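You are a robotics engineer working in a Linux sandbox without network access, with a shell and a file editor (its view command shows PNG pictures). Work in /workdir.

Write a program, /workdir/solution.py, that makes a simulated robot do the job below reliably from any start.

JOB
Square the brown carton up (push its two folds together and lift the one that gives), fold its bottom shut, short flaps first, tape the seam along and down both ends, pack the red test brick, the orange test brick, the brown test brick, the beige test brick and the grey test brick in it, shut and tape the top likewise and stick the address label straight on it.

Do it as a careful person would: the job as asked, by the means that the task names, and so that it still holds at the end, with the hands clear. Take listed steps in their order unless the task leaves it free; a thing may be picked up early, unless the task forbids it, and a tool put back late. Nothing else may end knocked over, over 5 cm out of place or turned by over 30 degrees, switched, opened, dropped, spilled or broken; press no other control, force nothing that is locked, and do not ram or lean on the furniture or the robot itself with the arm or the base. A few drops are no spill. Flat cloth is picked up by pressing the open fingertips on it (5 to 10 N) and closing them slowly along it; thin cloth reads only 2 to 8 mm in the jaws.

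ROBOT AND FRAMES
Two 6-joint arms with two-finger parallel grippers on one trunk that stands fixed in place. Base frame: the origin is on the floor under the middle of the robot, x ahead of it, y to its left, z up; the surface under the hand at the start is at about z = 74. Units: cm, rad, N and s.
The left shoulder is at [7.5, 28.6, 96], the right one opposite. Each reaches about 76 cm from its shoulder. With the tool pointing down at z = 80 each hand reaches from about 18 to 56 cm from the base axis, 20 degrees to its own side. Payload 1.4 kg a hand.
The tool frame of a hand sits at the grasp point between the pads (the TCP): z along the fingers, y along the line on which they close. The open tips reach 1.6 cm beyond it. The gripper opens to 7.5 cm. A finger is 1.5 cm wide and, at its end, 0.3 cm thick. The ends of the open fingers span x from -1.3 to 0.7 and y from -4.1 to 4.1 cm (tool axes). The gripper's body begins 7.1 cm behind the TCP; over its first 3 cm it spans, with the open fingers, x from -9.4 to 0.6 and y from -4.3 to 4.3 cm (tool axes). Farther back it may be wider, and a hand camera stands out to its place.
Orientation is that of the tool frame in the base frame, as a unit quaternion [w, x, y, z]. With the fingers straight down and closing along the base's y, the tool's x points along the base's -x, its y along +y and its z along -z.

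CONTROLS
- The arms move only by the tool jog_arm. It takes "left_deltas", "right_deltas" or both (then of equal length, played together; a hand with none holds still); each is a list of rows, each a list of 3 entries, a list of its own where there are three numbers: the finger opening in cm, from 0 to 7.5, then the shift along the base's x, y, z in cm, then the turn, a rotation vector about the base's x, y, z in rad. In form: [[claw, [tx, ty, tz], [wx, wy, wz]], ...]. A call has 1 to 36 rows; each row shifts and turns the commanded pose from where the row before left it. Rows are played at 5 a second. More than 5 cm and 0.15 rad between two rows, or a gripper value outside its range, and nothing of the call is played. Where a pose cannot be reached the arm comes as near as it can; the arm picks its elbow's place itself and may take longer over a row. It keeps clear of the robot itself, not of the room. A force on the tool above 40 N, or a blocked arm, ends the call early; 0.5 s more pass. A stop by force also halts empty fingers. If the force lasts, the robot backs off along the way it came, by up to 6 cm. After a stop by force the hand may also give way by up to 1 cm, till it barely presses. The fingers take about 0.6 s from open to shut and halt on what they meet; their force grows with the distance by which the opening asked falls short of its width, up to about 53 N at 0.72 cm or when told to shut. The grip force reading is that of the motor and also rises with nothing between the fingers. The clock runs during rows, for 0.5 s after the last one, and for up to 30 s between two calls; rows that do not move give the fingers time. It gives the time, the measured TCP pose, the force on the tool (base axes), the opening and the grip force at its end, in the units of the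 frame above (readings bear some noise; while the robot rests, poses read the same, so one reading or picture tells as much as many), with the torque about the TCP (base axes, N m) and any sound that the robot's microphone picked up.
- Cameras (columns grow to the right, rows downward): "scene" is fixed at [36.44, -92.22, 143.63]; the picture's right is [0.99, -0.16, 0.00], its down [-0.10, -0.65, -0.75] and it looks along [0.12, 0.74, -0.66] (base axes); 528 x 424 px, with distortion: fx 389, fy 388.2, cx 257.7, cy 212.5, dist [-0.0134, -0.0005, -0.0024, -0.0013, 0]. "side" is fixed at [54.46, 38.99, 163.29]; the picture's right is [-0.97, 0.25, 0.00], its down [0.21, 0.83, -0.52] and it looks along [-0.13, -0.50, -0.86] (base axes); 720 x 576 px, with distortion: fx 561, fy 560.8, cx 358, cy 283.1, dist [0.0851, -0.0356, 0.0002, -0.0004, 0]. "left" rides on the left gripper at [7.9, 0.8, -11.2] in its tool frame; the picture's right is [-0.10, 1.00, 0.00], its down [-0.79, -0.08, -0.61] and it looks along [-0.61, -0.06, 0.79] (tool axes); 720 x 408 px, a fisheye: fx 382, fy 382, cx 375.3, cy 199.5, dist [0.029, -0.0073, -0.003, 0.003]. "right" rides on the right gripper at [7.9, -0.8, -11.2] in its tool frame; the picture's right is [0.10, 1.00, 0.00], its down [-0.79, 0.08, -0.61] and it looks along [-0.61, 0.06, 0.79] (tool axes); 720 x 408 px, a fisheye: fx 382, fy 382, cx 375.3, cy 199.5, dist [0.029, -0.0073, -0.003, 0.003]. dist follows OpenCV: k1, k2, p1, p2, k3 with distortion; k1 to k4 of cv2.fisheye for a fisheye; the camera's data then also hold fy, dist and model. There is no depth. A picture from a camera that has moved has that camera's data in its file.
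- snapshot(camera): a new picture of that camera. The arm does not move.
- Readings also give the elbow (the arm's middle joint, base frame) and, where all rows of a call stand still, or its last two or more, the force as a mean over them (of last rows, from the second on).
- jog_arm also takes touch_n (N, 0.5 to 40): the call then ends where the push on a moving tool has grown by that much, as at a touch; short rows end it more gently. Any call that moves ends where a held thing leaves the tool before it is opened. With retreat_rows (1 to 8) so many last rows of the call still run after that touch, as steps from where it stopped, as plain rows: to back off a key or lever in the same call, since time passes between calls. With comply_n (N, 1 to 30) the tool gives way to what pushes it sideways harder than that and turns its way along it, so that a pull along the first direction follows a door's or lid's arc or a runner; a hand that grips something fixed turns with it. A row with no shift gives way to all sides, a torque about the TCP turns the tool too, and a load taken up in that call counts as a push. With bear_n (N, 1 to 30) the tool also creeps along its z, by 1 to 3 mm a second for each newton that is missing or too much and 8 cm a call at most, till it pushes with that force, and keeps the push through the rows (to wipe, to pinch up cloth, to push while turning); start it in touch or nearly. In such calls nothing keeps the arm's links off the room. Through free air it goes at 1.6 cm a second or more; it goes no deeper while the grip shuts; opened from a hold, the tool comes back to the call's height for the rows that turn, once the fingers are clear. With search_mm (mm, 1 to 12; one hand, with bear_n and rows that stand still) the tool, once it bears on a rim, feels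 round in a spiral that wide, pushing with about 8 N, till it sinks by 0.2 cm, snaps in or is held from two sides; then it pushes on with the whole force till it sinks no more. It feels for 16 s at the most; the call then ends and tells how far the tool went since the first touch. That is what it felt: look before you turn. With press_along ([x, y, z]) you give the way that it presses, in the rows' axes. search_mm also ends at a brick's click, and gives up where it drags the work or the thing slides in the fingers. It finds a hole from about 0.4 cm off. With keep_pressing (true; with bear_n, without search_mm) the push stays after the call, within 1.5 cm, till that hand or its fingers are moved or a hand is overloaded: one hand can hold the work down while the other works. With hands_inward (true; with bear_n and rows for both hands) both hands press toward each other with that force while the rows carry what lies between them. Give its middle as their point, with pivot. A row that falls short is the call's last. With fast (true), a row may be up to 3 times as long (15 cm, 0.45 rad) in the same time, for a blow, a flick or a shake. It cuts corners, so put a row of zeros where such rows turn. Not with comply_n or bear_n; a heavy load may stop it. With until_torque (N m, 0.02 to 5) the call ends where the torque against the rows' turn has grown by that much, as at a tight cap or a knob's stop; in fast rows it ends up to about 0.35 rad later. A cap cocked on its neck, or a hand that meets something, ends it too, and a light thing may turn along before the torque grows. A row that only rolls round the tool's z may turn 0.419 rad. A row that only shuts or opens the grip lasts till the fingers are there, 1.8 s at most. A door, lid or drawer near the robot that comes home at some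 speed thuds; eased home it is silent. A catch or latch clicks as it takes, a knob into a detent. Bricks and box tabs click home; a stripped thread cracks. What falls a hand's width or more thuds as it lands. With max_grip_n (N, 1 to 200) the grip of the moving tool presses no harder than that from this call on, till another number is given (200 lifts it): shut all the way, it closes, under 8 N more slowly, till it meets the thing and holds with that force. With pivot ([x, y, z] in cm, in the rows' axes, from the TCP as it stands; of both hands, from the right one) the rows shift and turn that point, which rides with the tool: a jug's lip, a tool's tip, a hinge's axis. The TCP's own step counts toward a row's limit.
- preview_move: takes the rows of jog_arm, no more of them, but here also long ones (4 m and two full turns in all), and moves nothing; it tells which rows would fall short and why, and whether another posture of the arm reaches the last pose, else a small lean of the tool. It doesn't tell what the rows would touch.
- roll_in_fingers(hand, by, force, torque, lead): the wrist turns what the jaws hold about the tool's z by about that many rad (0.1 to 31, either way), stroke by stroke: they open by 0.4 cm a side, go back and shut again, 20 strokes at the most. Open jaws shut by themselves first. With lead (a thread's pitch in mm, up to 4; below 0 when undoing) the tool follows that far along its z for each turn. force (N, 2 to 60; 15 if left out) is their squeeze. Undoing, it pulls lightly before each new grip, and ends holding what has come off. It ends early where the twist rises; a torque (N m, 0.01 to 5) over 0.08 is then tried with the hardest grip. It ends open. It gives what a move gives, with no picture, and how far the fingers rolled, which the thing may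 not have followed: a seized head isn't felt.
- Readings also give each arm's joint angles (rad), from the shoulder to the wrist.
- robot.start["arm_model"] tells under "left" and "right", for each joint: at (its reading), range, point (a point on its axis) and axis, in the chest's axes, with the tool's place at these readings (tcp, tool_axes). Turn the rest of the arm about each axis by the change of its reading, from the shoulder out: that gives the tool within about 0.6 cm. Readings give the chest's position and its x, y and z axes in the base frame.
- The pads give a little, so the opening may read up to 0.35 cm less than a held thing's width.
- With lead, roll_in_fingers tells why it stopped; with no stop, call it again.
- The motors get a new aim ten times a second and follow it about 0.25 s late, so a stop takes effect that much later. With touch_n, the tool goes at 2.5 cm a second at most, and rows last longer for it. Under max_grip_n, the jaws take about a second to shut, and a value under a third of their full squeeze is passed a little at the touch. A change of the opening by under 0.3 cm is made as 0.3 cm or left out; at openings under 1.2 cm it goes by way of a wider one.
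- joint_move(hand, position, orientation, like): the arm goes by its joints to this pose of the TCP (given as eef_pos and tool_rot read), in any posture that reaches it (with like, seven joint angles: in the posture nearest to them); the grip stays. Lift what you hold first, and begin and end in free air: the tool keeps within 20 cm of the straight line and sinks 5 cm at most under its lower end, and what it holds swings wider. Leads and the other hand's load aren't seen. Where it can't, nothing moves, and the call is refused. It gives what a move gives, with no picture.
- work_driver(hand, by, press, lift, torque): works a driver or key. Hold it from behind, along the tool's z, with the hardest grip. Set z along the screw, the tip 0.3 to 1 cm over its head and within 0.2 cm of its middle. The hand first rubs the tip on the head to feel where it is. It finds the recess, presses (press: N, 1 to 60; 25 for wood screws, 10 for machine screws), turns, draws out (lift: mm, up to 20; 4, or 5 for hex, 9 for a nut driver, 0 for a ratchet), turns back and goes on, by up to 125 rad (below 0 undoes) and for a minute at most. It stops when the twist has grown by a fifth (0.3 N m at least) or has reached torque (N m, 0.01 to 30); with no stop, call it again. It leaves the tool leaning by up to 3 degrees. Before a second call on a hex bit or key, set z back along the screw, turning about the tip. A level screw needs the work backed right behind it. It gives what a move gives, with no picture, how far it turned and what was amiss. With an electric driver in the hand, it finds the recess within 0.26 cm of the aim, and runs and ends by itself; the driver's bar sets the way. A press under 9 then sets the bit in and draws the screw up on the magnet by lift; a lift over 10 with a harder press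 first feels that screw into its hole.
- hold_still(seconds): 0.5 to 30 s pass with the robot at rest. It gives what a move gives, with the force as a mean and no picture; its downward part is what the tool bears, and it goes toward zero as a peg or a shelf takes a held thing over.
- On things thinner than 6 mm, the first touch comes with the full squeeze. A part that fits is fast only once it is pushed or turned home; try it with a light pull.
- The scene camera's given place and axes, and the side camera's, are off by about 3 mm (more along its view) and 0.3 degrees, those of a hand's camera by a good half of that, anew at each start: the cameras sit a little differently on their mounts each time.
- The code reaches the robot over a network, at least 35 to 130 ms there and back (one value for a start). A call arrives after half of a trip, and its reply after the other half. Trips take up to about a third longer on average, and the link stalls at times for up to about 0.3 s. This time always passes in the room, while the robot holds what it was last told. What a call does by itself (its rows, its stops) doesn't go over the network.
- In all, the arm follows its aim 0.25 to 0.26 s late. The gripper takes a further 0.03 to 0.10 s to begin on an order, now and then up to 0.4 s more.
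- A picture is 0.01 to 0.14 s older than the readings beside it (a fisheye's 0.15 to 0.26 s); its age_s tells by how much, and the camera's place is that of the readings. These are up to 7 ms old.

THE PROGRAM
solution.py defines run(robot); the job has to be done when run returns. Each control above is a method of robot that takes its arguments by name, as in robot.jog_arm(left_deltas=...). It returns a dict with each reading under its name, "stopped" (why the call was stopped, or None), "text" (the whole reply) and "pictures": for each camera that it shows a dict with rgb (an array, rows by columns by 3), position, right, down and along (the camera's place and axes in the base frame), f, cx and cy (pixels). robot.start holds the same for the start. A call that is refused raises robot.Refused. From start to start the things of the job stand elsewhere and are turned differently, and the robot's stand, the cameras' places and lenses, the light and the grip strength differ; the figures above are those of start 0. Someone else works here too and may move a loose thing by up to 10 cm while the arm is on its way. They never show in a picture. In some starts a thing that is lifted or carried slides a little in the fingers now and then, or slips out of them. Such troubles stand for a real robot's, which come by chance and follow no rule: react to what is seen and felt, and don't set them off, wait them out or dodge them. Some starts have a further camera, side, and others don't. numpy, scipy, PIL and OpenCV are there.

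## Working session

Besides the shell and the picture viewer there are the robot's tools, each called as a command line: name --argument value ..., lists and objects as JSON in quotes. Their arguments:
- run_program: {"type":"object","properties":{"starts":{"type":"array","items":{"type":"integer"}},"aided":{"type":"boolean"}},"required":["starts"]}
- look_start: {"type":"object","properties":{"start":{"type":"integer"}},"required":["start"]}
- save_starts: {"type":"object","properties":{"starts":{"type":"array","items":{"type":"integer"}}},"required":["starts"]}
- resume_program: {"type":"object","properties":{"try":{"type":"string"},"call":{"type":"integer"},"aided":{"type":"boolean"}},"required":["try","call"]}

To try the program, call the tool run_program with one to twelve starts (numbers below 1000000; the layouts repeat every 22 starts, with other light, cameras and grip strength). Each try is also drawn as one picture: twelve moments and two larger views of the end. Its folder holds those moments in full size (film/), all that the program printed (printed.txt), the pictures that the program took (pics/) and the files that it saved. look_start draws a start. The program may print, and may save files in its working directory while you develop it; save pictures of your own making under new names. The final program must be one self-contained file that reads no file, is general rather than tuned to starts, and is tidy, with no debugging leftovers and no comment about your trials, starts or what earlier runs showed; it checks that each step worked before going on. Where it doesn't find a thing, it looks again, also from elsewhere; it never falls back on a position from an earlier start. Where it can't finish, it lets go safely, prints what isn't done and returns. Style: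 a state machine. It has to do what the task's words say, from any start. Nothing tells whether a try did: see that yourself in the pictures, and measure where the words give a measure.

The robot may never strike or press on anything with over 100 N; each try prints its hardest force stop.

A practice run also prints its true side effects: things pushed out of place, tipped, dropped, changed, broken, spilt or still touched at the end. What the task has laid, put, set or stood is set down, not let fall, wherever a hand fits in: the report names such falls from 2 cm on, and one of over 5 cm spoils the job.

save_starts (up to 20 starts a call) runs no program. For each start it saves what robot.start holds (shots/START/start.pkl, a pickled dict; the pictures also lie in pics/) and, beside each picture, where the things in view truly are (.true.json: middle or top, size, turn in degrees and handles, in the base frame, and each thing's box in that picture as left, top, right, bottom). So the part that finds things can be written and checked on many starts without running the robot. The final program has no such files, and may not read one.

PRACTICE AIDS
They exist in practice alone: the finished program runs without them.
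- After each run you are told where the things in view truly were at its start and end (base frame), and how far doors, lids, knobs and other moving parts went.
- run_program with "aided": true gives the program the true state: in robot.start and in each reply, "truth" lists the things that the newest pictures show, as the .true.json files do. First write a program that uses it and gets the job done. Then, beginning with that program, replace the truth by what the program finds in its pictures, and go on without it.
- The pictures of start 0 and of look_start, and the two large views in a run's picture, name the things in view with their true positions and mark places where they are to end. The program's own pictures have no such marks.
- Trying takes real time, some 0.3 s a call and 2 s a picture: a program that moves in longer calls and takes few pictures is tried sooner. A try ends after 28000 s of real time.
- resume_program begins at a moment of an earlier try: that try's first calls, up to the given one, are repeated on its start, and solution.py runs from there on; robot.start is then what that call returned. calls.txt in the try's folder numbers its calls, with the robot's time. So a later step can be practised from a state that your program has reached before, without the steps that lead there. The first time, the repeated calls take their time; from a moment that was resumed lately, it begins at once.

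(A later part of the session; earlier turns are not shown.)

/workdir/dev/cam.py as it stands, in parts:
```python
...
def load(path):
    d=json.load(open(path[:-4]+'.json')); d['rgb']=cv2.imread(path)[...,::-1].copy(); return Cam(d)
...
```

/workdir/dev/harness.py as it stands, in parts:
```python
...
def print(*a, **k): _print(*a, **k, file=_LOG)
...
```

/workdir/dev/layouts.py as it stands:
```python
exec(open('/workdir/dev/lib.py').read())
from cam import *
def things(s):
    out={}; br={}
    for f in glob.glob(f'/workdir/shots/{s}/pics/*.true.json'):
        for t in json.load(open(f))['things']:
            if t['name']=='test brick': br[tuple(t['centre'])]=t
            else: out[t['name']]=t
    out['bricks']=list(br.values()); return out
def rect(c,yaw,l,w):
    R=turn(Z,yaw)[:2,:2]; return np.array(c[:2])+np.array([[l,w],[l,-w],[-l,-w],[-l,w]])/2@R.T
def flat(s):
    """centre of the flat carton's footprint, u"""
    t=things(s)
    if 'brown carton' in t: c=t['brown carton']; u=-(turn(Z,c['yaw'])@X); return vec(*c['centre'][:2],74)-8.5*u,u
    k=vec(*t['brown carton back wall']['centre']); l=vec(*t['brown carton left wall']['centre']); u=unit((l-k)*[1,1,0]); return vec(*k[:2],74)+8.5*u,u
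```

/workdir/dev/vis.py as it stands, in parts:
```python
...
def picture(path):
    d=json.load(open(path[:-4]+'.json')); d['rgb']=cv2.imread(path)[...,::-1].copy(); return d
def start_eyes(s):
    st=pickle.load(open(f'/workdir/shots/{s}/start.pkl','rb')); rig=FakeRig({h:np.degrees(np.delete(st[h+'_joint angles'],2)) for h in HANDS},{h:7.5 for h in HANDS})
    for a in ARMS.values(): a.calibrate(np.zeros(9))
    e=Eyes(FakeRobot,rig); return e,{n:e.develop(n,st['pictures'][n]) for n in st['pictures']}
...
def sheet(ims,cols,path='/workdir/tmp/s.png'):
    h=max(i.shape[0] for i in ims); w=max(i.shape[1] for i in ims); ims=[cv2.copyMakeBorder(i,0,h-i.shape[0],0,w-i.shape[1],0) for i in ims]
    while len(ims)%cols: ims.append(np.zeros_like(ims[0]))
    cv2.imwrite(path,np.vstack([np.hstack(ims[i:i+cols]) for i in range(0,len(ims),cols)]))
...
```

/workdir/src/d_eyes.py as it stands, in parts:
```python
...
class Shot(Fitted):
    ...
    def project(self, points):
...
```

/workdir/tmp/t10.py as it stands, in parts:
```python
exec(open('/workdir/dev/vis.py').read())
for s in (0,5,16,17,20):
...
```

run_program --starts '[88,93,105,104]' --aided true

```text
start 88: the program ran to its end; ended at 165 s after 77 calls; force stops 1, the hardest at 40 N; side effects: none; picture: runs/058_start88/film.png
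truly, at the start (base frame, cm): brown carton middle [46.6, -28.2, 74.2], turned -61.0 degrees; test brick middle [32.8, -7.7, 75.6], turned -122.0 degrees; brown carton inside top [42.7, -30.3, 82.8], turned -61.0 degrees; test brick middle [44.5, -3.2, 75.6], turned -171.0 degrees; test brick middle [46.0, 20.8, 75.6], turned 151.0 degrees; test brick middle [36.4, 11.6, 75.6], turned -100.0 degrees; test brick middle [45.9, 7.2, 75.6], turned -55.0 degrees; address label middle [58.7, -6.2, 81.5], turned -91.0 degrees; brown carton left bottom flap middle [37.0, -29.4, 74.9], turned to 0.0 degrees (shut 90.0, open 0.0); brown carton left wall middle [44.9, -25.1, 74.9], turned to 2.0 degrees (shut 90.0, open 0.0); brown carton front bottom flap middle [38.3, -32.7, 74.2], turned to 0.0 degrees (shut 90.0, open 0.0); brown carton left top flap middle [52.8, -20.8, 74.9], turned to 0.0 degrees (shut 90.0, open 0.0); brown carton front top flap middle [54.8, -23.7, 74.2], turned to 0.0 degrees (shut 90.0, open 0.0); brown carton back bottom flap middle [46.5, -47.6, 75.2], turned to 0.0 degrees (shut 90.0, open 0.0); brown carton back wall middle [54.7, -43.1, 75.2], turned to 178.0 degrees (shut 90.0, open 0.0); label feeder middle [61.3, -6.2, 77.7], turned -91.0 degrees
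truly, at the end (base frame, cm): brown carton middle [42.6, -27.7, 74.2], turned -62.0 degrees; test brick middle [32.8, -7.7, 75.6], turned -122.0 degrees; brown carton inside top [38.7, -29.8, 82.8], turned -62.0 degrees; test brick middle [44.5, -3.2, 75.6], turned -171.0 degrees; test brick middle [46.0, 20.8, 75.6], turned 151.0 degrees; test brick middle [36.4, 11.6, 75.6], turned -100.0 degrees; test brick middle [45.9, 7.2, 75.6], turned -55.0 degrees; address label middle [58.7, -6.2, 81.5], turned -91.0 degrees; brown carton left wall middle [40.9, -24.6, 74.9], turned to 2.0 degrees (shut 90.0, open 0.0); brown carton right bottom flap middle [44.4, -50.0, 74.5], turned to -0.0 degrees (shut 90.0, open 0.0); brown carton back wall middle [50.7, -42.7, 75.2], turned to 178.0 degrees (shut 90.0, open 0.0); brown carton back bottom flap middle [42.4, -47.1, 75.1], turned to 0.1 degrees (shut 90.0, open 0.0); brown carton left bottom flap middle [33.0, -28.9, 74.9], turned to 0.0 degrees (shut 90.0, open 0.0); brown carton left top flap middle [48.8, -20.4, 74.9], turned to 0.0 degrees (shut 90.0, open 0.0); brown carton front bottom flap middle [34.3, -32.2, 74.2], turned to 0.1 degrees (shut 90.0, open 0.0); brown carton back top flap middle [58.9, -38.2, 75.1], turned to 0.1 degrees (shut 90.0, open 0.0)
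truly, parts that move: brown carton left bottom flap turns from 90 (shut) to 0 (open) degrees: 0 at the start, 0 to 0 on the way, 0 at the end; brown carton left wall turns from 90 (shut) to 0 (open) degrees: 2 at the start, 2 to 2 on the way, 2 at the end; brown carton front bottom flap turns from 90 (shut) to 0 (open) degrees: 0 at the start, 0 to 0.1 on the way, 0.1 at the end; brown carton left top flap turns from 90 (shut) to 0 (open) degrees: 0 at the start, 0 to 0 on the way, 0 at the end; brown carton front top flap turns from 90 (shut) to 0 (open) degrees: 0 at the start, 0 to 0 on the way, 0 at the end; brown carton back bottom flap turns from 90 (shut) to 0 (open) degrees: 0 at the start, 0 to 0.1 on the way, 0.1 at the end; brown carton back wall turns from 90 (shut) to 0 (open) degrees: 178 at the start, 178 to 178 on the way, 178 at the end; brown carton right bottom flap turns from 90 (shut) to 0 (open) degrees: -0 at the start, -0 to -0 on the way, -0 at the end

start 93: the program ran to its end; ended at 238 s after 114 calls; force stops 1, the hardest at 40 N; side effects: none; picture: runs/058_start93/film.png
truly, at the start (base frame, cm): test brick middle [41.5, 0.0, 75.6], turned 161.0 degrees; brown carton inside top [47.5, -26.5, 82.8], turned -90.0 degrees; test brick middle [62.4, 11.6, 75.6], turned 161.0 degrees; test brick middle [46.0, -10.4, 75.6], turned 5.0 degrees; test brick middle [50.2, 13.1, 75.6], turned 167.0 degrees; test brick middle [55.0, -6.0, 75.6], turned -97.0 degrees; address label middle [63.5, -2.0, 81.5], turned -90.0 degrees; brown carton left bottom flap middle [43.0, -23.0, 74.9], turned to 0.0 degrees (shut 90.0, open 0.0); brown carton front bottom flap middle [42.6, -26.5, 74.2], turned to 0.0 degrees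 (shut 90.0, open 0.0); brown carton left wall middle [52.0, -23.0, 74.9], turned to 2.0 degrees (shut 90.0, open 0.0); brown carton back bottom flap middle [42.6, -43.5, 75.2], turned to 0.0 degrees (shut 90.0, open 0.0); brown carton right bottom flap middle [43.0, -47.0, 74.5], turned to -0.0 degrees (shut 90.0, open 0.0); brown carton left top flap middle [61.0, -23.0, 74.9], turned to 0.0 degrees (shut 90.0, open 0.0); brown carton back wall middle [52.0, -43.5, 75.2], turned to 178.0 degrees (shut 90.0, open 0.0); brown carton front top flap middle [61.4, -26.5, 74.2], turned to 0.0 degrees (shut 90.0, open 0.0); brown carton right wall middle [52.0, -47.0, 74.5], turned to 2.0 degrees (shut 90.0, open 0.0)
truly, at the end (base frame, cm): brown carton middle [42.3, -30.9, 74.2], turned -88.0 degrees; test brick middle [41.5, 0.0, 75.6], turned 161.0 degrees; brown carton inside top [37.8, -31.0, 82.8], turned -88.0 degrees; test brick middle [62.4, 11.6, 75.6], turned 161.0 degrees; test brick middle [46.0, -10.4, 75.6], turned 5.0 degrees; test brick middle [50.2, 13.1, 75.6], turned 167.0 degrees; test brick middle [55.0, -6.0, 75.6], turned -97.0 degrees; address label middle [63.5, -2.0, 81.5], turned -90.0 degrees; brown carton back bottom flap middle [33.0, -33.9, 91.2], turned to 1.6 degrees (shut 90.0, open 0.0); brown carton back wall middle [42.4, -33.7, 91.3], turned to 99.6 degrees (shut 90.0, open 0.0); brown carton left bottom flap middle [33.0, -20.4, 82.8], turned to 0.3 degrees (shut 90.0, open 0.0); brown carton left wall middle [42.0, -20.1, 82.8], turned to 80.4 degrees (shut 90.0, open 0.0); brown carton right bottom flap middle [33.7, -44.7, 82.7], turned to -0.0 degrees (shut 90.0, open 0.0); brown carton back top flap middle [51.7, -33.4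, 91.3], turned to 0.1 degrees (shut 90.0, open 0.0); brown carton front bottom flap middle [32.9, -31.1, 74.3], turned to 1.2 degrees (shut 90.0, open 0.0); brown carton right wall middle [42.7, -44.5, 82.7], turned to 80.4 degrees (shut 90.0, open 0.0)
truly, parts that move: brown carton left bottom flap turns from 90 (shut) to 0 (open) degrees: 0 at the start, 0 to 0.4 on the way, 0.3 at the end; brown carton front bottom flap turns from 90 (shut) to 0 (open) degrees: 0 at the start, 0 to 6.9 on the way, 1.2 at the end; brown carton left wall turns from 90 (shut) to 0 (open) degrees: 2 at the start, 2 to 105.7 on the way, 80.4 at the end; brown carton back bottom flap turns from 90 (shut) to 0 (open) degrees: 0 at the start, 0 to 5.4 on the way, 1.6 at the end; brown carton right bottom flap turns from 90 (shut) to 0 (open) degrees: -0 at the start, -0 to -0 on the way, -0 at the end; brown carton left top flap turns from 90 (shut) to 0 (open) degrees: 0 at the start, 0 to 0.1 on the way, 0.1 at the end; brown carton back wall turns from 90 (shut) to 0 (open) degrees: 178 at the start, 45 to 178 on the way, 99.6 at the end; brown carton front top flap turns from 90 (shut) to 0 (open) degrees: 0 at the start, 0 to 0.1 on the way, 0.1 at the end

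start 105: the program ran to its end; ended at 480 s after 175 calls; force stops 1, the hardest at 40 N; side effects: none; picture: runs/058_start105/film.png
truly, at the start (base frame, cm): brown carton middle [48.4, -13.6, 74.2], turned -71.0 degrees; test brick middle [61.1, 32.3, 75.6], turned 88.0 degrees; brown carton inside top [44.2, -15.1, 82.8], turned -71.0 degrees; test brick middle [38.6, 10.4, 75.6], turned -9.0 degrees; test brick middle [49.1, 8.0, 75.6], turned -82.0 degrees; test brick middle [45.0, 31.7, 75.6], turned 88.0 degrees; test brick middle [53.9, 19.7, 75.6], turned 26.0 degrees; address label middle [66.4, 12.6, 81.5], turned -84.0 degrees; brown carton left bottom flap middle [38.7, -13.3, 74.9], turned to 0.0 degrees (shut 90.0, open 0.0); brown carton front bottom flap middle [39.5, -16.7, 74.2], turned to 0.0 degrees (shut 90.0, open 0.0); brown carton left wall middle [47.2, -10.3, 74.9], turned to 2.0 degrees (shut 90.0, open 0.0); brown carton left top flap middle [55.7, -7.4, 74.9], turned to 0.0 degrees (shut 90.0, open 0.0); brown carton front top flap middle [57.2, -10.6, 74.2], turned to 0.0 degrees (shut 90.0, open 0.0); brown carton back bottom flap middle [45.0, -32.8, 75.2], turned to 0.0 degrees (shut 90.0, open 0.0); brown carton back wall middle [53.9, -29.7, 75.2], turned to 178.0 degrees (shut 90.0, open 0.0)
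truly, at the end (base frame, cm): brown carton middle [50.1, -27.2, 87.6], turned -32.0 degrees; test brick middle [61.1, 32.3, 75.6], turned 88.0 degrees; brown carton inside top [54.7, -19.8, 92.1], turned -32.0 degrees; test brick middle [38.6, 10.4, 75.6], turned -9.0 degrees; test brick middle [49.1, 8.0, 75.6], turned -82.0 degrees; test brick middle [45.0, 31.7, 75.6], turned 88.0 degrees; test brick middle [53.9, 19.7, 75.6], turned 26.0 degrees; address label middle [66.4, 12.6, 81.5], turned -84.0 degrees; brown carton left bottom flap middle [46.5, -14.9, 96.1], turned to 29.8 degrees (shut 90.0, open 0.0); brown carton right bottom flap middle [62.3, -24.3, 94.4], turned to 62.0 degrees (shut 90.0, open 0.0); brown carton front bottom flap middle [50.1, -27.3, 97.0], turned to -1.4 degrees (shut 90.0, open 0.0); brown carton left wall middle [44.7, -13.7, 87.6], turned to 86.8 degrees (shut 90.0, open 0.0); brown carton back bottom flap middle [60.1, -12.8, 97.0], turned to -1.4 degrees (shut 90.0, open 0.0); brown carton back wall middle [60.0, -12.9, 87.6], turned to 93.2 degrees (shut 90.0, open 0.0); brown carton left top flap middle [44.6, -13.6, 78.7], turned to -0.9 degrees (shut 90.0, open 0.0); brown carton right top flap middle [65.5, -26.5, 78.7], turned to -0.6 degrees (shut 90.0, open 0.0)
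truly, parts that move: brown carton left bottom flap turns from 90 (shut) to 0 (open) degrees: 0 at the start, -2.1 to 74.4 on the way, 29.8 at the end; brown carton front bottom flap turns from 90 (shut) to 0 (open) degrees: 0 at the start, -1.7 to 6.7 on the way, -1.4 at the end; brown carton left wall turns from 90 (shut) to 0 (open) degrees: 2 at the start, 2 to 98.7 on the way, 86.8 at the end; brown carton left top flap turns from 90 (shut) to 0 (open) degrees: 0 at the start, -1.1 to 0 on the way, -0.9 at the end; brown carton front top flap turns from 90 (shut) to 0 (open) degrees: 0 at the start, -1.3 to 1.6 on the way, -0.3 at the end; brown carton back bottom flap turns from 90 (shut) to 0 (open) degrees: 0 at the start, -10.2 to 2 on the way, -1.4 at the end; brown carton back wall turns from 90 (shut) to 0 (open) degrees: 178 at the start, 45 to 178 on the way, 93.2 at the end; brown carton right bottom flap turns from 90 (shut) to 0 (open) degrees: -0 at the start, -0.1 to 127.7 on the way, 62 at the end

start 104: the program ran to its end; ended at 222 s after 106 calls; force stops 2, the hardest at 40 N; side effects: none; picture: runs/058_start104/film.png
truly, at the start (base frame, cm): brown carton middle [45.1, -23.4, 74.2], turned -77.0 degrees; test brick middle [37.1, 27.7, 75.6], turned -15.0 degrees; brown carton inside top [40.7, -24.4, 82.8], turned -77.0 degrees; test brick middle [40.3, 5.7, 75.6], turned -17.0 degrees; test brick middle [28.6, -3.7, 75.6], turned 31.0 degrees; test brick middle [34.7, 14.3, 75.6], turned -9.0 degrees; test brick middle [47.9, 17.0, 75.6], turned -171.0 degrees; address label middle [54.4, 1.0, 81.5], turned -111.0 degrees; brown carton left bottom flap middle [35.5, -22.0, 74.9], turned to 0.0 degrees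 (shut 90.0, open 0.0); brown carton front bottom flap middle [36.0, -25.5, 74.2], turned to 0.0 degrees (shut 90.0, open 0.0); brown carton left wall middle [44.3, -19.9, 74.9], turned to 2.0 degrees (shut 90.0, open 0.0); brown carton left top flap middle [53.0, -17.9, 74.9], turned to 0.0 degrees (shut 90.0, open 0.0); brown carton front top flap middle [54.2, -21.2, 74.2], turned to 0.0 degrees (shut 90.0, open 0.0); brown carton back bottom flap middle [39.9, -42.1, 75.2], turned to 0.0 degrees (shut 90.0, open 0.0); brown carton back wall middle [49.0, -39.9, 75.2], turned to 178.0 degrees (shut 90.0, open 0.0); label feeder middle [56.8, 0.0, 77.7], turned -111.0 degrees
truly, at the end (base frame, cm): brown carton middle [45.9, -27.4, 74.2], turned -86.0 degrees; test brick middle [37.1, 27.7, 75.6], turned -15.0 degrees; brown carton inside top [41.5, -27.8, 82.8], turned -86.0 degrees; test brick middle [40.3, 5.7, 75.6], turned -17.0 degrees; test brick middle [28.6, -3.7, 75.6], turned 31.0 degrees; test brick middle [34.7, 14.3, 75.6], turned -9.0 degrees; test brick middle [47.9, 17.0, 75.6], turned -171.0 degrees; address label middle [54.4, 1.0, 81.5], turned -111.0 degrees; brown carton back wall middle [47.2, -44.4, 75.2], turned to 178.0 degrees (shut 90.0, open 0.0); brown carton left wall middle [45.7, -23.9, 74.9], turned to 2.0 degrees (shut 90.0, open 0.0); brown carton back bottom flap middle [37.8, -45.1, 75.2], turned to 0.1 degrees (shut 90.0, open 0.0); brown carton left bottom flap middle [36.7, -24.6, 74.8], turned to 0.3 degrees (shut 90.0, open 0.0); brown carton left top flap middle [54.7, -23.3, 74.9], turned to 0.0 degrees (shut 90.0, open 0.0); brown carton back top flap middle [56.5, -43.7, 75.2], turned to 0.1 degrees (shut 90.0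, open 0.0); label feeder middle [56.8, 0.0, 77.7], turned -111.0 degrees; brown carton front bottom flap middle [36.6, -28.1, 74.2], turned to 0.0 degrees (shut 90.0, open 0.0)
truly, parts that move: brown carton left bottom flap turns from 90 (shut) to 0 (open) degrees: 0 at the start, 0 to 0.3 on the way, 0.3 at the end; brown carton front bottom flap turns from 90 (shut) to 0 (open) degrees: 0 at the start, 0 to 0.1 on the way, 0 at the end; brown carton left wall turns from 90 (shut) to 0 (open) degrees: 2 at the start, 2 to 2 on the way, 2 at the end; brown carton left top flap turns from 90 (shut) to 0 (open) degrees: 0 at the start, 0 to 0 on the way, 0 at the end; brown carton front top flap turns from 90 (shut) to 0 (open) degrees: 0 at the start, 0 to 0.1 on the way, 0.1 at the end; brown carton back bottom flap turns from 90 (shut) to 0 (open) degrees: 0 at the start, 0 to 0.1 on the way, 0.1 at the end; brown carton back wall turns from 90 (shut) to 0 (open) degrees: 178 at the start, 178 to 178 on the way, 178 at the end; brown carton back top flap turns from 90 (shut) to 0 (open) degrees: 0 at the start, 0 to 0.1 on the way, 0.1 at the end
```

```bash
cd /workdir; for s in 88 104 93; do echo "--- $s"; dev/ol 058_start$s 175 open_carton; done
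```

```text
--- 88
== open_carton t134 from #65 real 262
   look [(68, 'left'), (69, 'right')] tube_shape True 144/145 [ 42.6 -28.   28.1   2.9] moved [-0.7 -0.1 -0.7]
   TRUE #72 th 2 carton [42.6, -27.5, 74.2] yaw -61.0 tilt 0
#73 t159 jog l p[ 36.2 -15.6  76.1] F[0. 1. 2.] w0.00 | r p[ 56.6 -53.9  79.3] F[ 1. -1.  1.] w0.00 stopped in row 19 (left hand): the force on the tool passed its limit at 40
open_carton: the hands were stopped at the folds
== END open_carton #77
--- 104
== open_carton t88 from #41 real 183
   look [(46, 'left'), (47, 'right')] tube_shape True 145/147 [ 44.4 -32.3  13.6   2.9] moved [ 0.3 -0.7 -0. ]
open_carton: the carton has been moved
== slide_carton t99 from #47 real 201
   look [(51, 'right')] flat_shape True 71/73 [ 44.1 -31.6  14.1] moved [-0.3  0.7  0.5]
   TRUE #51 route 1.5 to [ 42.   -32.    13.62] carton [44.6, -31.7, 74.2] yaw -76.0 tilt 0
   look [(55, 'right'), (56, 'scene')] flat_shape True 189/195 [ 43.4 -32.2  13.2] moved [ 1.4 -0.2 -0.5]
== open_carton t115 from #56 real 228
   look [(61, 'left'), (62, 'right')] tube_shape True 84/146 [ 43.2 -32.6  12.8   3. ] moved [-0.2 -0.4 -0.3]
   TRUE #65 th 3 carton [42.6, -31.5, 74.6] yaw -69.0 tilt 2; pe gun [45.3, -72.8, 76.9] yaw 0.0 tilt 0
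   TRUE #66 th 42 carton [43.7, -33.5, 74.2] yaw -72.0 tilt 0
   TRUE #66 closer 10.7 carton [43.7, -33.5, 74.2] yaw -72.0 tilt 0
   TRUE #67 th 3 carton [43.9, -32.0, 74.2] yaw -72.0 tilt 0; pe gun [45.3, -72.8, 76.9] yaw 0.0 tilt 0
open_carton: the carton did not open
== open_carton t152 from #71 real 283
   look [(76, 'left'), (77, 'right')] tube_shape True 110/147 [ 42.9 -30.8  17.2   1.8] moved [-0.3  1.8  4.3]
#79 t165 jog r p[ 52.8 -59.8  79.7] F[-0.  0.  1.] w0.00 stopped in row 9 (right hand): the force on the tool passed its limit at 40 N (the readings are from after the stop); 
   TRUE #80 th 1 carton [42.9, -30.4, 74.6] yaw -69.0 tilt 2
   TRUE #81 th 42 carton [46.0, -27.7, 74.2] yaw -85.0 tilt 0
   TRUE #81 closer 8.3 carton [46.0, -27.7, 74.2] yaw -85.0 tilt 0
   TRUE #82 th 1 carton [46.1, -27.9, 74.2] yaw -85.0 tilt 0; pe gun [45.3, -72.8, 76.9] yaw 0.0 tilt 0
open_carton: the carton did not open
== open_carton t188 from #86 real 338
   look [(91, 'left'), (92, 'right')] tube_shape True 167/173 [ 45.9 -27.5   4.2   2.8] moved [  3.    3.3 -13. ]
   look [(97, 'left'), (98, 'right')] tube_shape True 90/158 [ 45.4 -27.3   4.4   3.1] moved [-0.5  0.2  0.2]
   TRUE #101 th 3 carton [45.9, -26.5, 74.2] yaw -85.0 tilt 0; pe gun [45.3, -72.8, 76.9] yaw 0.0 tilt 0
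#102 t216 jog l p[ 43.9 -14.1  76.9] F[-1.  2.  1.] w0.00 | r p[ 48.2 -54.2  77.2] F[ 0. -0. -0.] w0.00 stopped in row 19 (left hand): the force on the tool passed its limit a
open_carton: the hands were stopped at the folds
== END open_carton #106
--- 93
== open_carton t90 from #39 real 181
   look [(43, 'left'), (44, 'right')] tube_shape True 158/160 [ 40.3 -35.5   7.1   2.6] moved [-0.2 -0.2  0. ]
   TRUE #47 th 2 carton [40.9, -35.4, 74.2] yaw -83.0 tilt 0; pe gun [44.8, -78.9, 76.9] yaw -11.0 tilt 0
#48 t114 jog l p[ 38.6 -23.4  77. ] F[0. 0. 0.] w0.00 | r p[ 43.8 -66.2  79.4] F[ 1. -1.  2.] w0.00 stopped in row 20 (left hand): the force on the tool passed its limit at 40
open_carton: the hands were stopped at the folds
== open_carton t120 from #52 real 221
   look [(57, 'left'), (58, 'right')] tube_shape True 148/150 [ 40.5 -36.8   6.4   2.6] moved [ 0.2 -1.3 -0.7]
   TRUE #61 th 2 carton [41.0, -36.4, 74.2] yaw -83.0 tilt 0; pe gun [44.8, -78.9, 76.9] yaw -11.0 tilt 0
   TRUE #62 th 42 lw 39; carton [41.3, -37.0, 74.2] yaw -84.0 tilt 0
   TRUE #62 closer 3.6 lw 39; carton [41.3, -37.0, 74.2] yaw -84.0 tilt 0
   TRUE #63 th 77 lw 79; carton [41.6, -37.1, 74.3] yaw -83.0 tilt 0
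   TRUE #64 th 30 lw 28; carton [41.5, -36.9, 74.2] yaw -84.0 tilt 0
== square t153 from #65 real 274
   TRUE #66 travel right 1.0 via 1 lw 20; carton [41.6, -38.1, 74.2] yaw -83.0 tilt 0; pe gun [44.8, -78.9, 76.9] yaw -11.0 tilt 0
   look [(68, 'left'), (69, 'right')] tube_shape True 168/174 [ 40.8 -33.5   3.3  22.5] moved [ 0.3  3.3 -3.1]
   look [(74, 'left'), (75, 'right')] tube_shape True 160/163 [ 41.  -33.6   3.5  22.2] moved [ 0.2 -0.   0.2]
   TRUE #78 th 90 lw 98; carton [41.4, -34.4, 74.2] yaw -86.0 tilt 0
   TRUE #81 over carton [41.7, -30.6, 74.2] yaw -89.0 tilt 0
   look [(83, 'left'), (84, 'scene')] tube_shape True 245/259 [ 41.9 -30.2   1.7  82.2] moved [ 0.8  3.4 -1.8]
   TRUE #84 rest [ 41.85 -30.18   1.73  82.21] lw 82
== stand_up t198 from #84 real 354
   TRUE #84 way -1 -45 lw 82
   look [(88, 'left'), (89, 'scene')] tube_shape True 283/310 [ 41.9 -30.2   1.5  81.8] moved [ 0.   0.  -0.2]
   TRUE #91 pinched 0.00 lw 82; carton [42.2, -30.9, 74.2] yaw -88.0 tilt 0
stand_up: the flap is not in the fingers
== stand_up t213 from #94 real 377
   TRUE #94 way -1 -45 lw 82; carton [42.2, -30.9, 74.2] yaw -88.0 tilt 0
   look [(98, 'left'), (99, 'scene')] tube_shape True 279/312 [ 41.9 -30.2   1.5  81.8] moved [-0. -0. -0.]
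   TRUE #101 pinched 0.00 kbf 3; lw 81; carton [42.3, -30.9, 74.2] yaw -88.0 tilt 0
stand_up: the flap is not in the fingers
== stand_up t226 from #104 real 399
   TRUE #104 way -1 -45 lw 80; carton [42.3, -30.9, 74.2] yaw -88.0 tilt 0
   look [(108, 'left'), (109, 'scene')] tube_shape True 265/295 [ 42.  -30.1   1.3  79.8] moved [ 0.1  0.  -0.2]
   TRUE #111 pinched 0.00 lw 80; carton [42.3, -30.9, 74.2] yaw -88.0 tilt 0
stand_up: the flap is not in the fingers
== END stand_up #114
```

```bash
cd /workdir && dev/ol 058_start88 150 slide_carton | head -24; echo; dev/ol 058_start105 200 open_carton
```

```text
== slide_carton t75 from #32 real 162
   look [(35, 'right')] flat_shape True 72/72 [ 47.  -28.2  28.5] moved [-0.1 -0.2  0.6]
   TRUE #35 route 1.5 to [ 44.   -26.    27.97] carton [46.6, -28.2, 74.2] yaw -61.0 tilt 0
   look [(39, 'right'), (40, 'scene')] flat_shape True 235/238 [ 45.3 -26.6  28.5] moved [ 1.3 -0.6  0.5]
slide_carton: the carton did not slide to its place
== slide_carton t92 from #40 real 190
   look [(44, 'right')] flat_shape True 72/74 [ 45.3 -26.8  28.6] moved [-0.1 -0.2  0.1]
   TRUE #44 route 1.5 to [ 44.   -26.    28.47] carton [44.9, -26.7, 74.2] yaw -61.0 tilt 0
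   look [(48, 'right'), (49, 'scene')] flat_shape True 233/238 [ 45.2 -26.5  29. ] moved [ 1.2 -0.5  0.5]
slide_carton: the carton did not slide to its place
== slide_carton t107 from #49 real 216
   look [(52, 'right')] flat_shape True 73/74 [ 45.1 -26.5  29.4] moved [-0.1 -0.   0.4]
   TRUE #52 route 0.2 to [ 42.   -28.    28.97] carton [44.7, -26.7, 74.2] yaw -61.0 tilt 0
   look [(56, 'right'), (57, 'scene')] flat_shape True 232/233 [ 44.1 -27.5  29.2] moved [2.1 0.5 0.2]
slide_carton: the carton did not slide to its place
== slide_carton t120 from #57 real 240
   look [(60, 'right')] flat_shape True 73/74 [ 44.  -27.7  29.4] moved [-0.1 -0.2  0.2]
   TRUE #60 route 0.2 to [ 42.   -28.    29.18] carton [43.6, -27.7, 74.2] yaw -60.0 tilt 0
   look [(64, 'right'), (65, 'scene')] flat_shape True 234/238 [ 43.3 -27.9  28.8] moved [ 1.3  0.1 -0.4]
== open_carton t134 from #65 real 262
   look [(68, 'left'), (69, 'right')] tube_shape True 144/145 [ 42.6 -28.   28.1   2.9] moved [-0.7 -0.1 -0.7]
   TRUE #72 th 2 carton [42.6, -27.5, 74.2] yaw -61.0 tilt 0
#73 t159 jog l p[ 36.2 -15.6  76.1] F[0. 1. 2.] w0.00 | r p[ 56.6 -53.9  79.3] F[ 1. -1.  1.] w0.00 stopped in row 19 (left hand): the force on the to
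open_carton: the hands were stopped at the folds

== open_carton t94 from #41 real 193
   look [(45, 'left'), (46, 'right')] tube_shape True 156/157 [ 49.3 -17.4  19.9   2.1] moved [-0.1 -0.1  0.1]
   TRUE #49 th 2 carton [48.8, -17.1, 74.2] yaw -70.0 tilt 0
   TRUE #50 th 42 lw 39; carton [49.0, -17.1, 74.2] yaw -70.0 tilt 0
   TRUE #50 closer 3.5 lw 39; carton [49.0, -17.1, 74.2] yaw -70.0 tilt 0
   TRUE #51 th 77 lw 78; carton [49.2, -17.2, 74.3] yaw -69.0 tilt 0
   TRUE #52 th 30 lw 26; carton [48.9, -17.1, 74.2] yaw -70.0 tilt 0
== square t129 from #53 real 246
   TRUE #54 travel right 1.1 via 1 lw 18; carton [49.3, -18.4, 74.2] yaw -70.0 tilt 0
   look [(57, 'left'), (58, 'right')] tube_shape True 157/161 [ 49.3 -16.9  19.7  18.8] moved [ 0.   0.5 -0.2]
   TRUE #62 th 90 lw 92; carton [48.9, -16.7, 74.2] yaw -69.0 tilt 0
   TRUE #65 over carton [48.5, -13.9, 74.2] yaw -69.0 tilt 0
   look [(67, 'left'), (68, 'scene')] tube_shape True 191/206 [ 49.2 -13.3  21.   80.5] moved [-0.1  3.6  1.3]
   TRUE #68 rest [ 49.22 -13.26  21.    80.54] lw 81; carton [48.9, -14.2, 74.2] yaw -68.0 tilt 0
== stand_up t169 from #68 real 313
   TRUE #68 way -1 -30 lw 81; carton [48.9, -14.2, 74.2] yaw -68.0 tilt 0
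   look [(71, 'left'), (72, 'scene')] tube_shape True 258/273 [ 49.2 -13.3  21.1  80.5] moved [-0.1  0.   0.1]
   TRUE #74 pinched 0.27 kbf -10; lw 75; carton [48.9, -13.9, 74.7] yaw -71.0 tilt 3
   TRUE #76 stood lbf 5; lw 65; carton [37.8, -29.3, 88.4] yaw -55.0 tilt 84
#77 t192 jog r p[ 52.7 -22.8 102.5] F[-2. -2. 17.] w3.33 stopped in row 1 (right hand): the force on the tool passed its limit at 40 N (the readings are from after the stop); the commanded pose is now
   look [(82, 'scene'), (83, 'left'), (84, 'right')] (False,) True 420/452 [ 47.  -27.1  37.8  68.4   1.6   3.6  -0.6  -3.1] moved [ 2.5 -1.1  9.8]
   TRUE #84 inspected lw 68; carton [38.0, -30.8, 87.6] yaw -51.0 tilt 90; pe gun [38.4, -68.8, 76.9] yaw 21.0 tilt 0
== stage_gun t204 from #84 real 377
== short_flaps t204 from #84 real 377
   look [(89, 'scene'), (90, 'right'), (91, 'left')] (False,) True 239/255 [ 46.8 -27.   37.6  67.4   0.8   3.9  -0.3  -1.1] moved [-0.2  0.1 -0.2]
   TRUE #92 both fbf 4; lw 33; carton [43.2, -29.9, 87.6] yaw -15.0 tilt 90
   TRUE #94 right over fbf 7; lw 52; carton [48.4, -30.7, 87.6] yaw -18.0 tilt 90
   TRUE #99 left over lw 60; carton [49.1, -23.5, 87.7] yaw -25.0 tilt 90
   look [(105, 'scene'), (106, 'left'), (107, 'right')] (False,) True 414/466 [ 56.8 -16.6  63.5  62.4   0.5   0.6   0.   -0.2] moved [10.  10.4 25.9]
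   TRUE #107 inspected lw 61; carton [49.2, -23.5, 87.6] yaw -25.0 tilt 90; pe gun [38.4, -68.8, 76.9] yaw 21.0 tilt 0
short_flaps: the short flaps do not stay down
== short_flaps t274 from #107 real 496
   TRUE #107 travel right 0.0 via 0 lw 61; carton [49.2, -23.5, 87.6] yaw -25.0 tilt 90; pe gun [38.4, -68.8, 76.9] yaw 21.0 tilt 0
   look [(111, 'scene'), (112, 'right'), (113, 'left')] (False,) True 213/238 [ 57.1 -15.2  67.3  59.   -2.3   3.4   2.   -0.2] moved [0.3 1.4 3.8]
   TRUE #114 both lbf 73; lw 88; rbf 90; carton [53.9, -26.1, 87.6] yaw -27.0 tilt 90
   TRUE #116 right over lbf 74; lw 87; rbf 128; carton [55.2, -26.4, 87.6] yaw -26.0 tilt 90
   TRUE #121 left over lbf 30; lw 87; carton [51.6, -24.9, 87.6] yaw -29.0 tilt 90
   look [(127, 'scene'), (128, 'left'), (129, 'right')] (False,) True 280/452 [ 59.1 -18.1  60.5  66.7 -10.9  82.1  -0.1 101.8] moved [ 1.9 -3.  -6.8]
   TRUE #129 inspected lbf 30; lw 87; rbf 77; carton [51.6, -25.0, 87.6] yaw -29.0 tilt 90; pe gun [38.4, -68.8, 76.9] yaw 21.0 tilt 0
== long_flaps t348 from #129 real 650
   look [(133, 'scene'), (134, 'right'), (135, 'left')] (False,) True 220/271 [ 56.3 -16.7  60.2  87.8  -1.4  74.3  -1.3  80.6] moved [-2.7  1.4 -0.3]
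long_flaps: the carton has been moved
== seek_carton t360 from #135 real 679
   look [(139, 'scene'), (140, 'left'), (141, 'right')] tube_shape False 82/364 [ 56.3 -16.7  60.2   2. ] moved [0. 0. 0.]
   look [(139, 'scene'), (140, 'left'), (141, 'right')] tube_shape False 75/446 [ 56.3 -16.7  60.2  40. ] moved [0. 0. 0.]
   look [(139, 'scene'), (140, 'left'), (141, 'right')] tube_shape False 234/518 [ 56.3 -16.7  60.2  85. ] moved [0. 0. 0.]
   look [(139, 'scene'), (140, 'left'), (141, 'right')] (False,) True 477/511 [ 56.5 -16.6  60.2  87.7  -1.2  25.8  -3.2  98.9] moved [0.2 0.1 0. ]
   look [(139, 'scene'), (140, 'left'), (141, 'right')] (False,) True 467/512 [ 56.5 -16.6  60.1  87.8  -1.2  55.9  -3.1  75.9] moved [ 0.2  0.1 -0. ]
== stage_gun t374 from #141 real 720
== short_flaps t374 from #141 real 720
   look [(146, 'scene'), (147, 'right'), (148, 'left')] (False,) True 276/288 [ 56.2 -16.8  61.2  86.5  -2.1  27.7  -0.9  83.7] moved [-0.3 -0.3  1. ]
   TRUE #149 both lbf 30; lw 87; rbf 77; carton [51.6, -25.0, 87.6] yaw -29.0 tilt 90
   TRUE #151 right over lbf 30; lw 88; rbf 103; carton [51.5, -25.1, 87.6] yaw -30.0 tilt 90
   TRUE #156 left over ktf 3; lbf 29; lw 88; carton [49.9, -25.4, 87.8] yaw -37.0 tilt 90
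   look [(162, 'scene'), (163, 'left'), (164, 'right')] (False,) True 456/480 [ 54.7 -19.6  57.7  87.4  -1.3  73.   -2.3  57.1] moved [-1.5 -2.8 -3.5]
   TRUE #164 inspected lbf 30; lw 87; carton [49.4, -27.6, 87.6] yaw -32.0 tilt 90; pe gun [38.4, -68.8, 76.9] yaw 21.0 tilt 0
short_flaps: the short flaps do not stay down
== short_flaps t461 from #166 real 879
   look [(171, 'scene'), (172, 'right'), (173, 'left')] (False,) True 190/248 [ 55.4 -15.4  69.3  85.    4.1  73.9 -11.8  53.2] moved [ 0.7  4.2 11.7]
short_flaps: the carton has been moved
== END seek_carton #175
```

```bash
cd /workdir && ls runs/058_start93/film runs/058_start105/film | tr '\n' ' '; ls runs/058_start93/pics | tail -12 | tr '\n' ' '; python3 - <<'E'
import pickle,numpy as np
m,s=pickle.load(open('/workdir/runs/058_start93/ckpt.pkl','rb'))
for n in (86,87,89,90,91,92,100,101):
    d=pickle.loads(s[n]); l=d['last']; print(n,np.round(d['aim']['right'][0],1),np.round(d['aim']['right'][1][:,2],2),np.round(d['aim']['right'][1][:,1],2),l['right_eef_pos'],l['right_grip_width'],l['right_grip_force'],l['right_wrist_force'])
m,s=pickle.load(open('/workdir/runs/058_start105/ckpt.pkl','rb'))
for n in (73,74,75,76,77):
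    d=pickle.loads(s[n]); l=d['last']; print(n,np.round(d['aim']['right'][0],1),np.round(d['aim']['right'][1][:,2],2),np.round(d['aim']['right'][1][:,1],2),l['right_eef_pos'],l['right_grip_width'],l['right_grip_force'],l['right_wrist_force'])
E
```

```text
runs/058_start105/film: 00_0s.png 01_12s.png 02_63s.png 03_88s.png 04_110s.png 05_144s.png 06_203s.png 07_237s.png 08_289s.png 09_348s.png 10_455s.png 11_480s.png  runs/058_start93/film: 00_0s.png 01_11s.png 02_25s.png 03_56s.png 04_78s.png 05_99s.png 06_121s.png 07_144s.png 08_172s.png 09_193s.png 10_217s.png 11_238s.png 108_left.json 108_left.png 109_scene.json 109_scene.png 118_left.json 118_left.png 119_scene.json 119_scene.png 129_left.json 129_left.png 130_scene.json 130_scene.png 86 [ 27.  -26.3 101.6] [ 0.71 -0.67 -0.21] [-0.26  0.03 -0.97] [26.33, -27.88, 99.84] 7.5 0.1 [-0.6, -0.5, 1.4]
87 [ 26.9 -26.6 100.8] [ 0.71 -0.68 -0.2 ] [-0.26  0.02 -0.97] [26.33, -27.88, 99.84] 7.5 0.0 [0.2, -0.7, 2.6]
89 [ 26.9 -26.6 100.8] [ 0.71 -0.68 -0.2 ] [-0.26  0.02 -0.97] [26.33, -27.88, 99.84] 7.5 0.0 [0.2, -0.7, 2.6]
90 [ 26.9 -26.7  99.5] [ 0.71 -0.68 -0.2 ] [-0.26  0.01 -0.97] [26.33, -27.89, 99.83] 7.5 0.1 [-0.2, -0.6, 1.5]
91 [ 27.4 -27.2  98.5] [ 0.71 -0.68 -0.2 ] [-0.26  0.01 -0.97] [26.65, -28.11, 99.43] 0.0 43.2 [-1.1, 6.4, -0.2]
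92 [ 27.1 -27.1  96.3] [ 0.7  -0.68 -0.19] [-0.26  0.   -0.97] [26.65, -28.13, 99.41] 7.5 0.0 [-0.8, 1.7, -0.4]
100 [ 27.  -27.1 100.2] [ 0.71 -0.68 -0.18] [-0.25  0.   -0.97] [26.51, -28.44, 100.27] 7.5 0.0 [0.4, -1.1, 2.4]
101 [ 30.3 -30.5  92.8] [ 0.7  -0.69 -0.18] [-0.26 -0.01 -0.97] [30.59, -31.37, 93.33] 0.0 42.4 [-2.3, 1.3, 4.9]
73 [ 38.3 -17.4  91.9] [ 0.96 -0.16 -0.22] [-0.24 -0.09 -0.97] [38.64, -18.74, 91.79] 7.44 0.0 [-3.0, -1.6, 2.4]
74 [ 38.3 -17.4  92.8] [ 0.96 -0.16 -0.22] [-0.24 -0.09 -0.97] [38.72, -18.66, 93.02] 0.27 57.7 [-0.8, -1.3, -3.4]
75 [ 38.9 -29.  107.4] [ 0.59 -0.25 -0.76] [-0.78 -0.41 -0.47] [38.97, -30.32, 106.47] 0.27 57.6 [-3.6, 1.2, -4.7]
76 [ 52.3 -21.9  98.5] [ 0.45 -0.33 -0.83] [-0.85 -0.45 -0.28] [51.28, -23.17, 102.6] 0.51 58.4 [-2.3, -1.4, 19.9]
77 [ 52.6 -21.8 102.3] [ 0.5  -0.3  -0.81] [-0.81 -0.48 -0.33] [52.71, -22.76, 102.47] 3.33 0.1 [-4.5, -4.1, -2.4]
```

```bash
cd /workdir && grep -n "^#" runs/058_start93/log.txt | cut -c1-420 | sed -n 2,6p; grep -n "^#7[67]" runs/058_start105/log.txt | cut -c1-300
```

```text
16:#49 t115 jog l p[ 39.1 -24.4  77.5] F[-6. 11.  4.] w2.50 stops so far: 1, the hardest at 40 N
17:#50 t117 jog l p[ 37.8 -22.9  83.3] F[ 7. -9. -1.] w2.50 stops so far: 1, the hardest at 40 N
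18:#51 t118 jog r p[ 42.6 -63.9  78.9] F[ 3. -3. -1.] w2.50 stops so far: 1, the hardest at 40 N
19:#52 t120 jog r p[ 40.7 -63.5  85.1] F[ 1. -0. -3.] w2.50 stops so far: 1, the hardest at 40 N
21:#53 t121 jog l p[ 38.1 -22.8  84.3] F[ 3. -7. -1.] w7.49 stops so far: 1, the hardest at 40 N
30:#77 t192 jog r p[ 52.7 -22.8 102.5] F[-2. -2. 17.] w3.33 stops so far: 1, the hardest at 40 N // stopped in row 1 (right hand): the force on the tool passed its limit at 40 N (the readings are from after the stop); the commanded pose is now the measured one
```

View /workdir/runs/058_start93/film/10_217s.png

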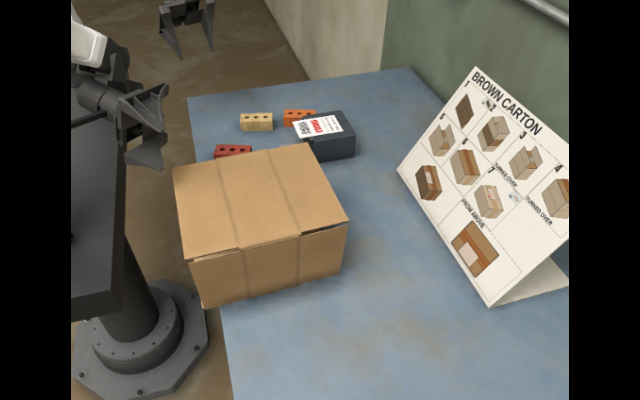

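```bash
cd /workdir && grep -n "^#" runs/058_start93/log.txt | grep -v "N *$" | sed -E 's/stops so far: [0-9]+, the hardest at [0-9]+ N( .. )?//' | cut -c1-400 | head; python3 - <<'E'
import pickle,numpy as np
m,s=pickle.load(open('/workdir/runs/058_start93/ckpt.pkl','rb'))
for n in (85,86,90,91,100,101):
    l=pickle.loads(s[n])['last']; print(n,[x for x in l['text'].split('\n') if not x.startswith(('left_','right_','time','chest'))], np.degrees(l['right_joint angles']).round())
E
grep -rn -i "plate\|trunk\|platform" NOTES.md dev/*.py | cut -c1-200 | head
```

```text
14:#48 t114 jog l p[ 38.6 -23.4  77. ] F[0. 0. 0.] w0.00 | r p[ 43.8 -66.2  79.4] F[ 1. -1.  2.] w0.00 stopped in row 20 (left hand): the force on the tool passed its limit at 40 N (the readings are from after the stop); the commanded pose is now the measured one
85 ["right hand out of reach, approached as far as the arm can: row 32 (row 32: the arm would meet the robot's body; short by 1.8 cm and 0.017 rad)", "right joints allow a turn about the tool's z of: [0.0, -2.618]", 'stops so far: 1, the hardest at 40 N'] [ 54.   2.   0. 132.  79. 164.  30.]
86 ["right hand out of reach, approached as far as the arm can: row 1 (row 1: the arm would meet the robot's body; short by 0.9 cm and 0.017 rad)", "right joints allow a turn about the tool's z of: [0.0, -2.618]", 'stops so far: 1, the hardest at 40 N'] [ 54.   2.   0. 132.  79. 164.  30.]
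90 ["right hand out of reach, approached as far as the arm can: row 1 (row 1: the arm would meet the robot's body; short by 1.3 cm and 0.0 rad)", "right joints allow a turn about the tool's z of: [0.0, -2.618]", 'stops so far: 1, the hardest at 40 N'] [ 54.   2.   0. 133.  79. 164.  30.]
91 ["right hand out of reach, approached as far as the arm can: row 2 (row 2: the arm would meet the robot's body; short by 0.4 cm and 0.0 rad)", "right joints allow a turn about the tool's z of: [0.0, -2.793]", 'stops so far: 1, the hardest at 40 N'] [ 53.   1.   0. 133.  75. 164.  26.]
100 ["right hand out of reach, approached as far as the arm can: row 1 (row 1: the arm would meet the robot's body; short by 1.4 cm and 0.0 rad)", "right joints allow a turn about the tool's z of: [0.0, -2.618]", 'stops so far: 1, the hardest at 40 N'] [ 53.   1.   0. 133.  79. 165.  29.]
101 ["right joints allow a turn about the tool's z of: [2.967, -1.396]", 'stops so far: 1, the hardest at 40 N'] [ 40.  -2.   0. 157.  -5. 167. -36.]
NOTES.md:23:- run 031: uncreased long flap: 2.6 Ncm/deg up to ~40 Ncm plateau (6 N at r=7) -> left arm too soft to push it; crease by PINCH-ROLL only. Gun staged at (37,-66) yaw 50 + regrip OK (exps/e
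```

```bash
cd /workdir && cat > tmp/t15.py <<'E'
exec(open('/workdir/dev/vis.py').read())
e,sh=start_eyes(4); ims=[]
for n in ('scene','side'):
    s=sh[n]; im=s.picture['rgb'][...,::-1].copy(); im=np.uint8(np.clip(im*1.0,0,255)**0.7*255**0.3); z=1.5 if n=='scene' else 1.1; im=cv2.resize(im,None,fx=z,fy=z)
    for zz,c in ((89,(0,255,0)),):
        for x in range(-10,25,5):
            for y in range(-45,46,5):
                u=s.project(np.array([[x,y,zz]]))[0]*z; cv2.circle(im,(int(u[0]),int(u[1])),2 if x!=15 else 3,c if x!=15 else (0,0,255),-1)
                if x==15 and y%15==0: cv2.putText(im,str(y),(int(u[0])+3,int(u[1])),0,.4,(0,255,255))
    ims.append(im)
sheet(ims,2)
E
python3 tmp/t15.py
```

```text
(no output)
```

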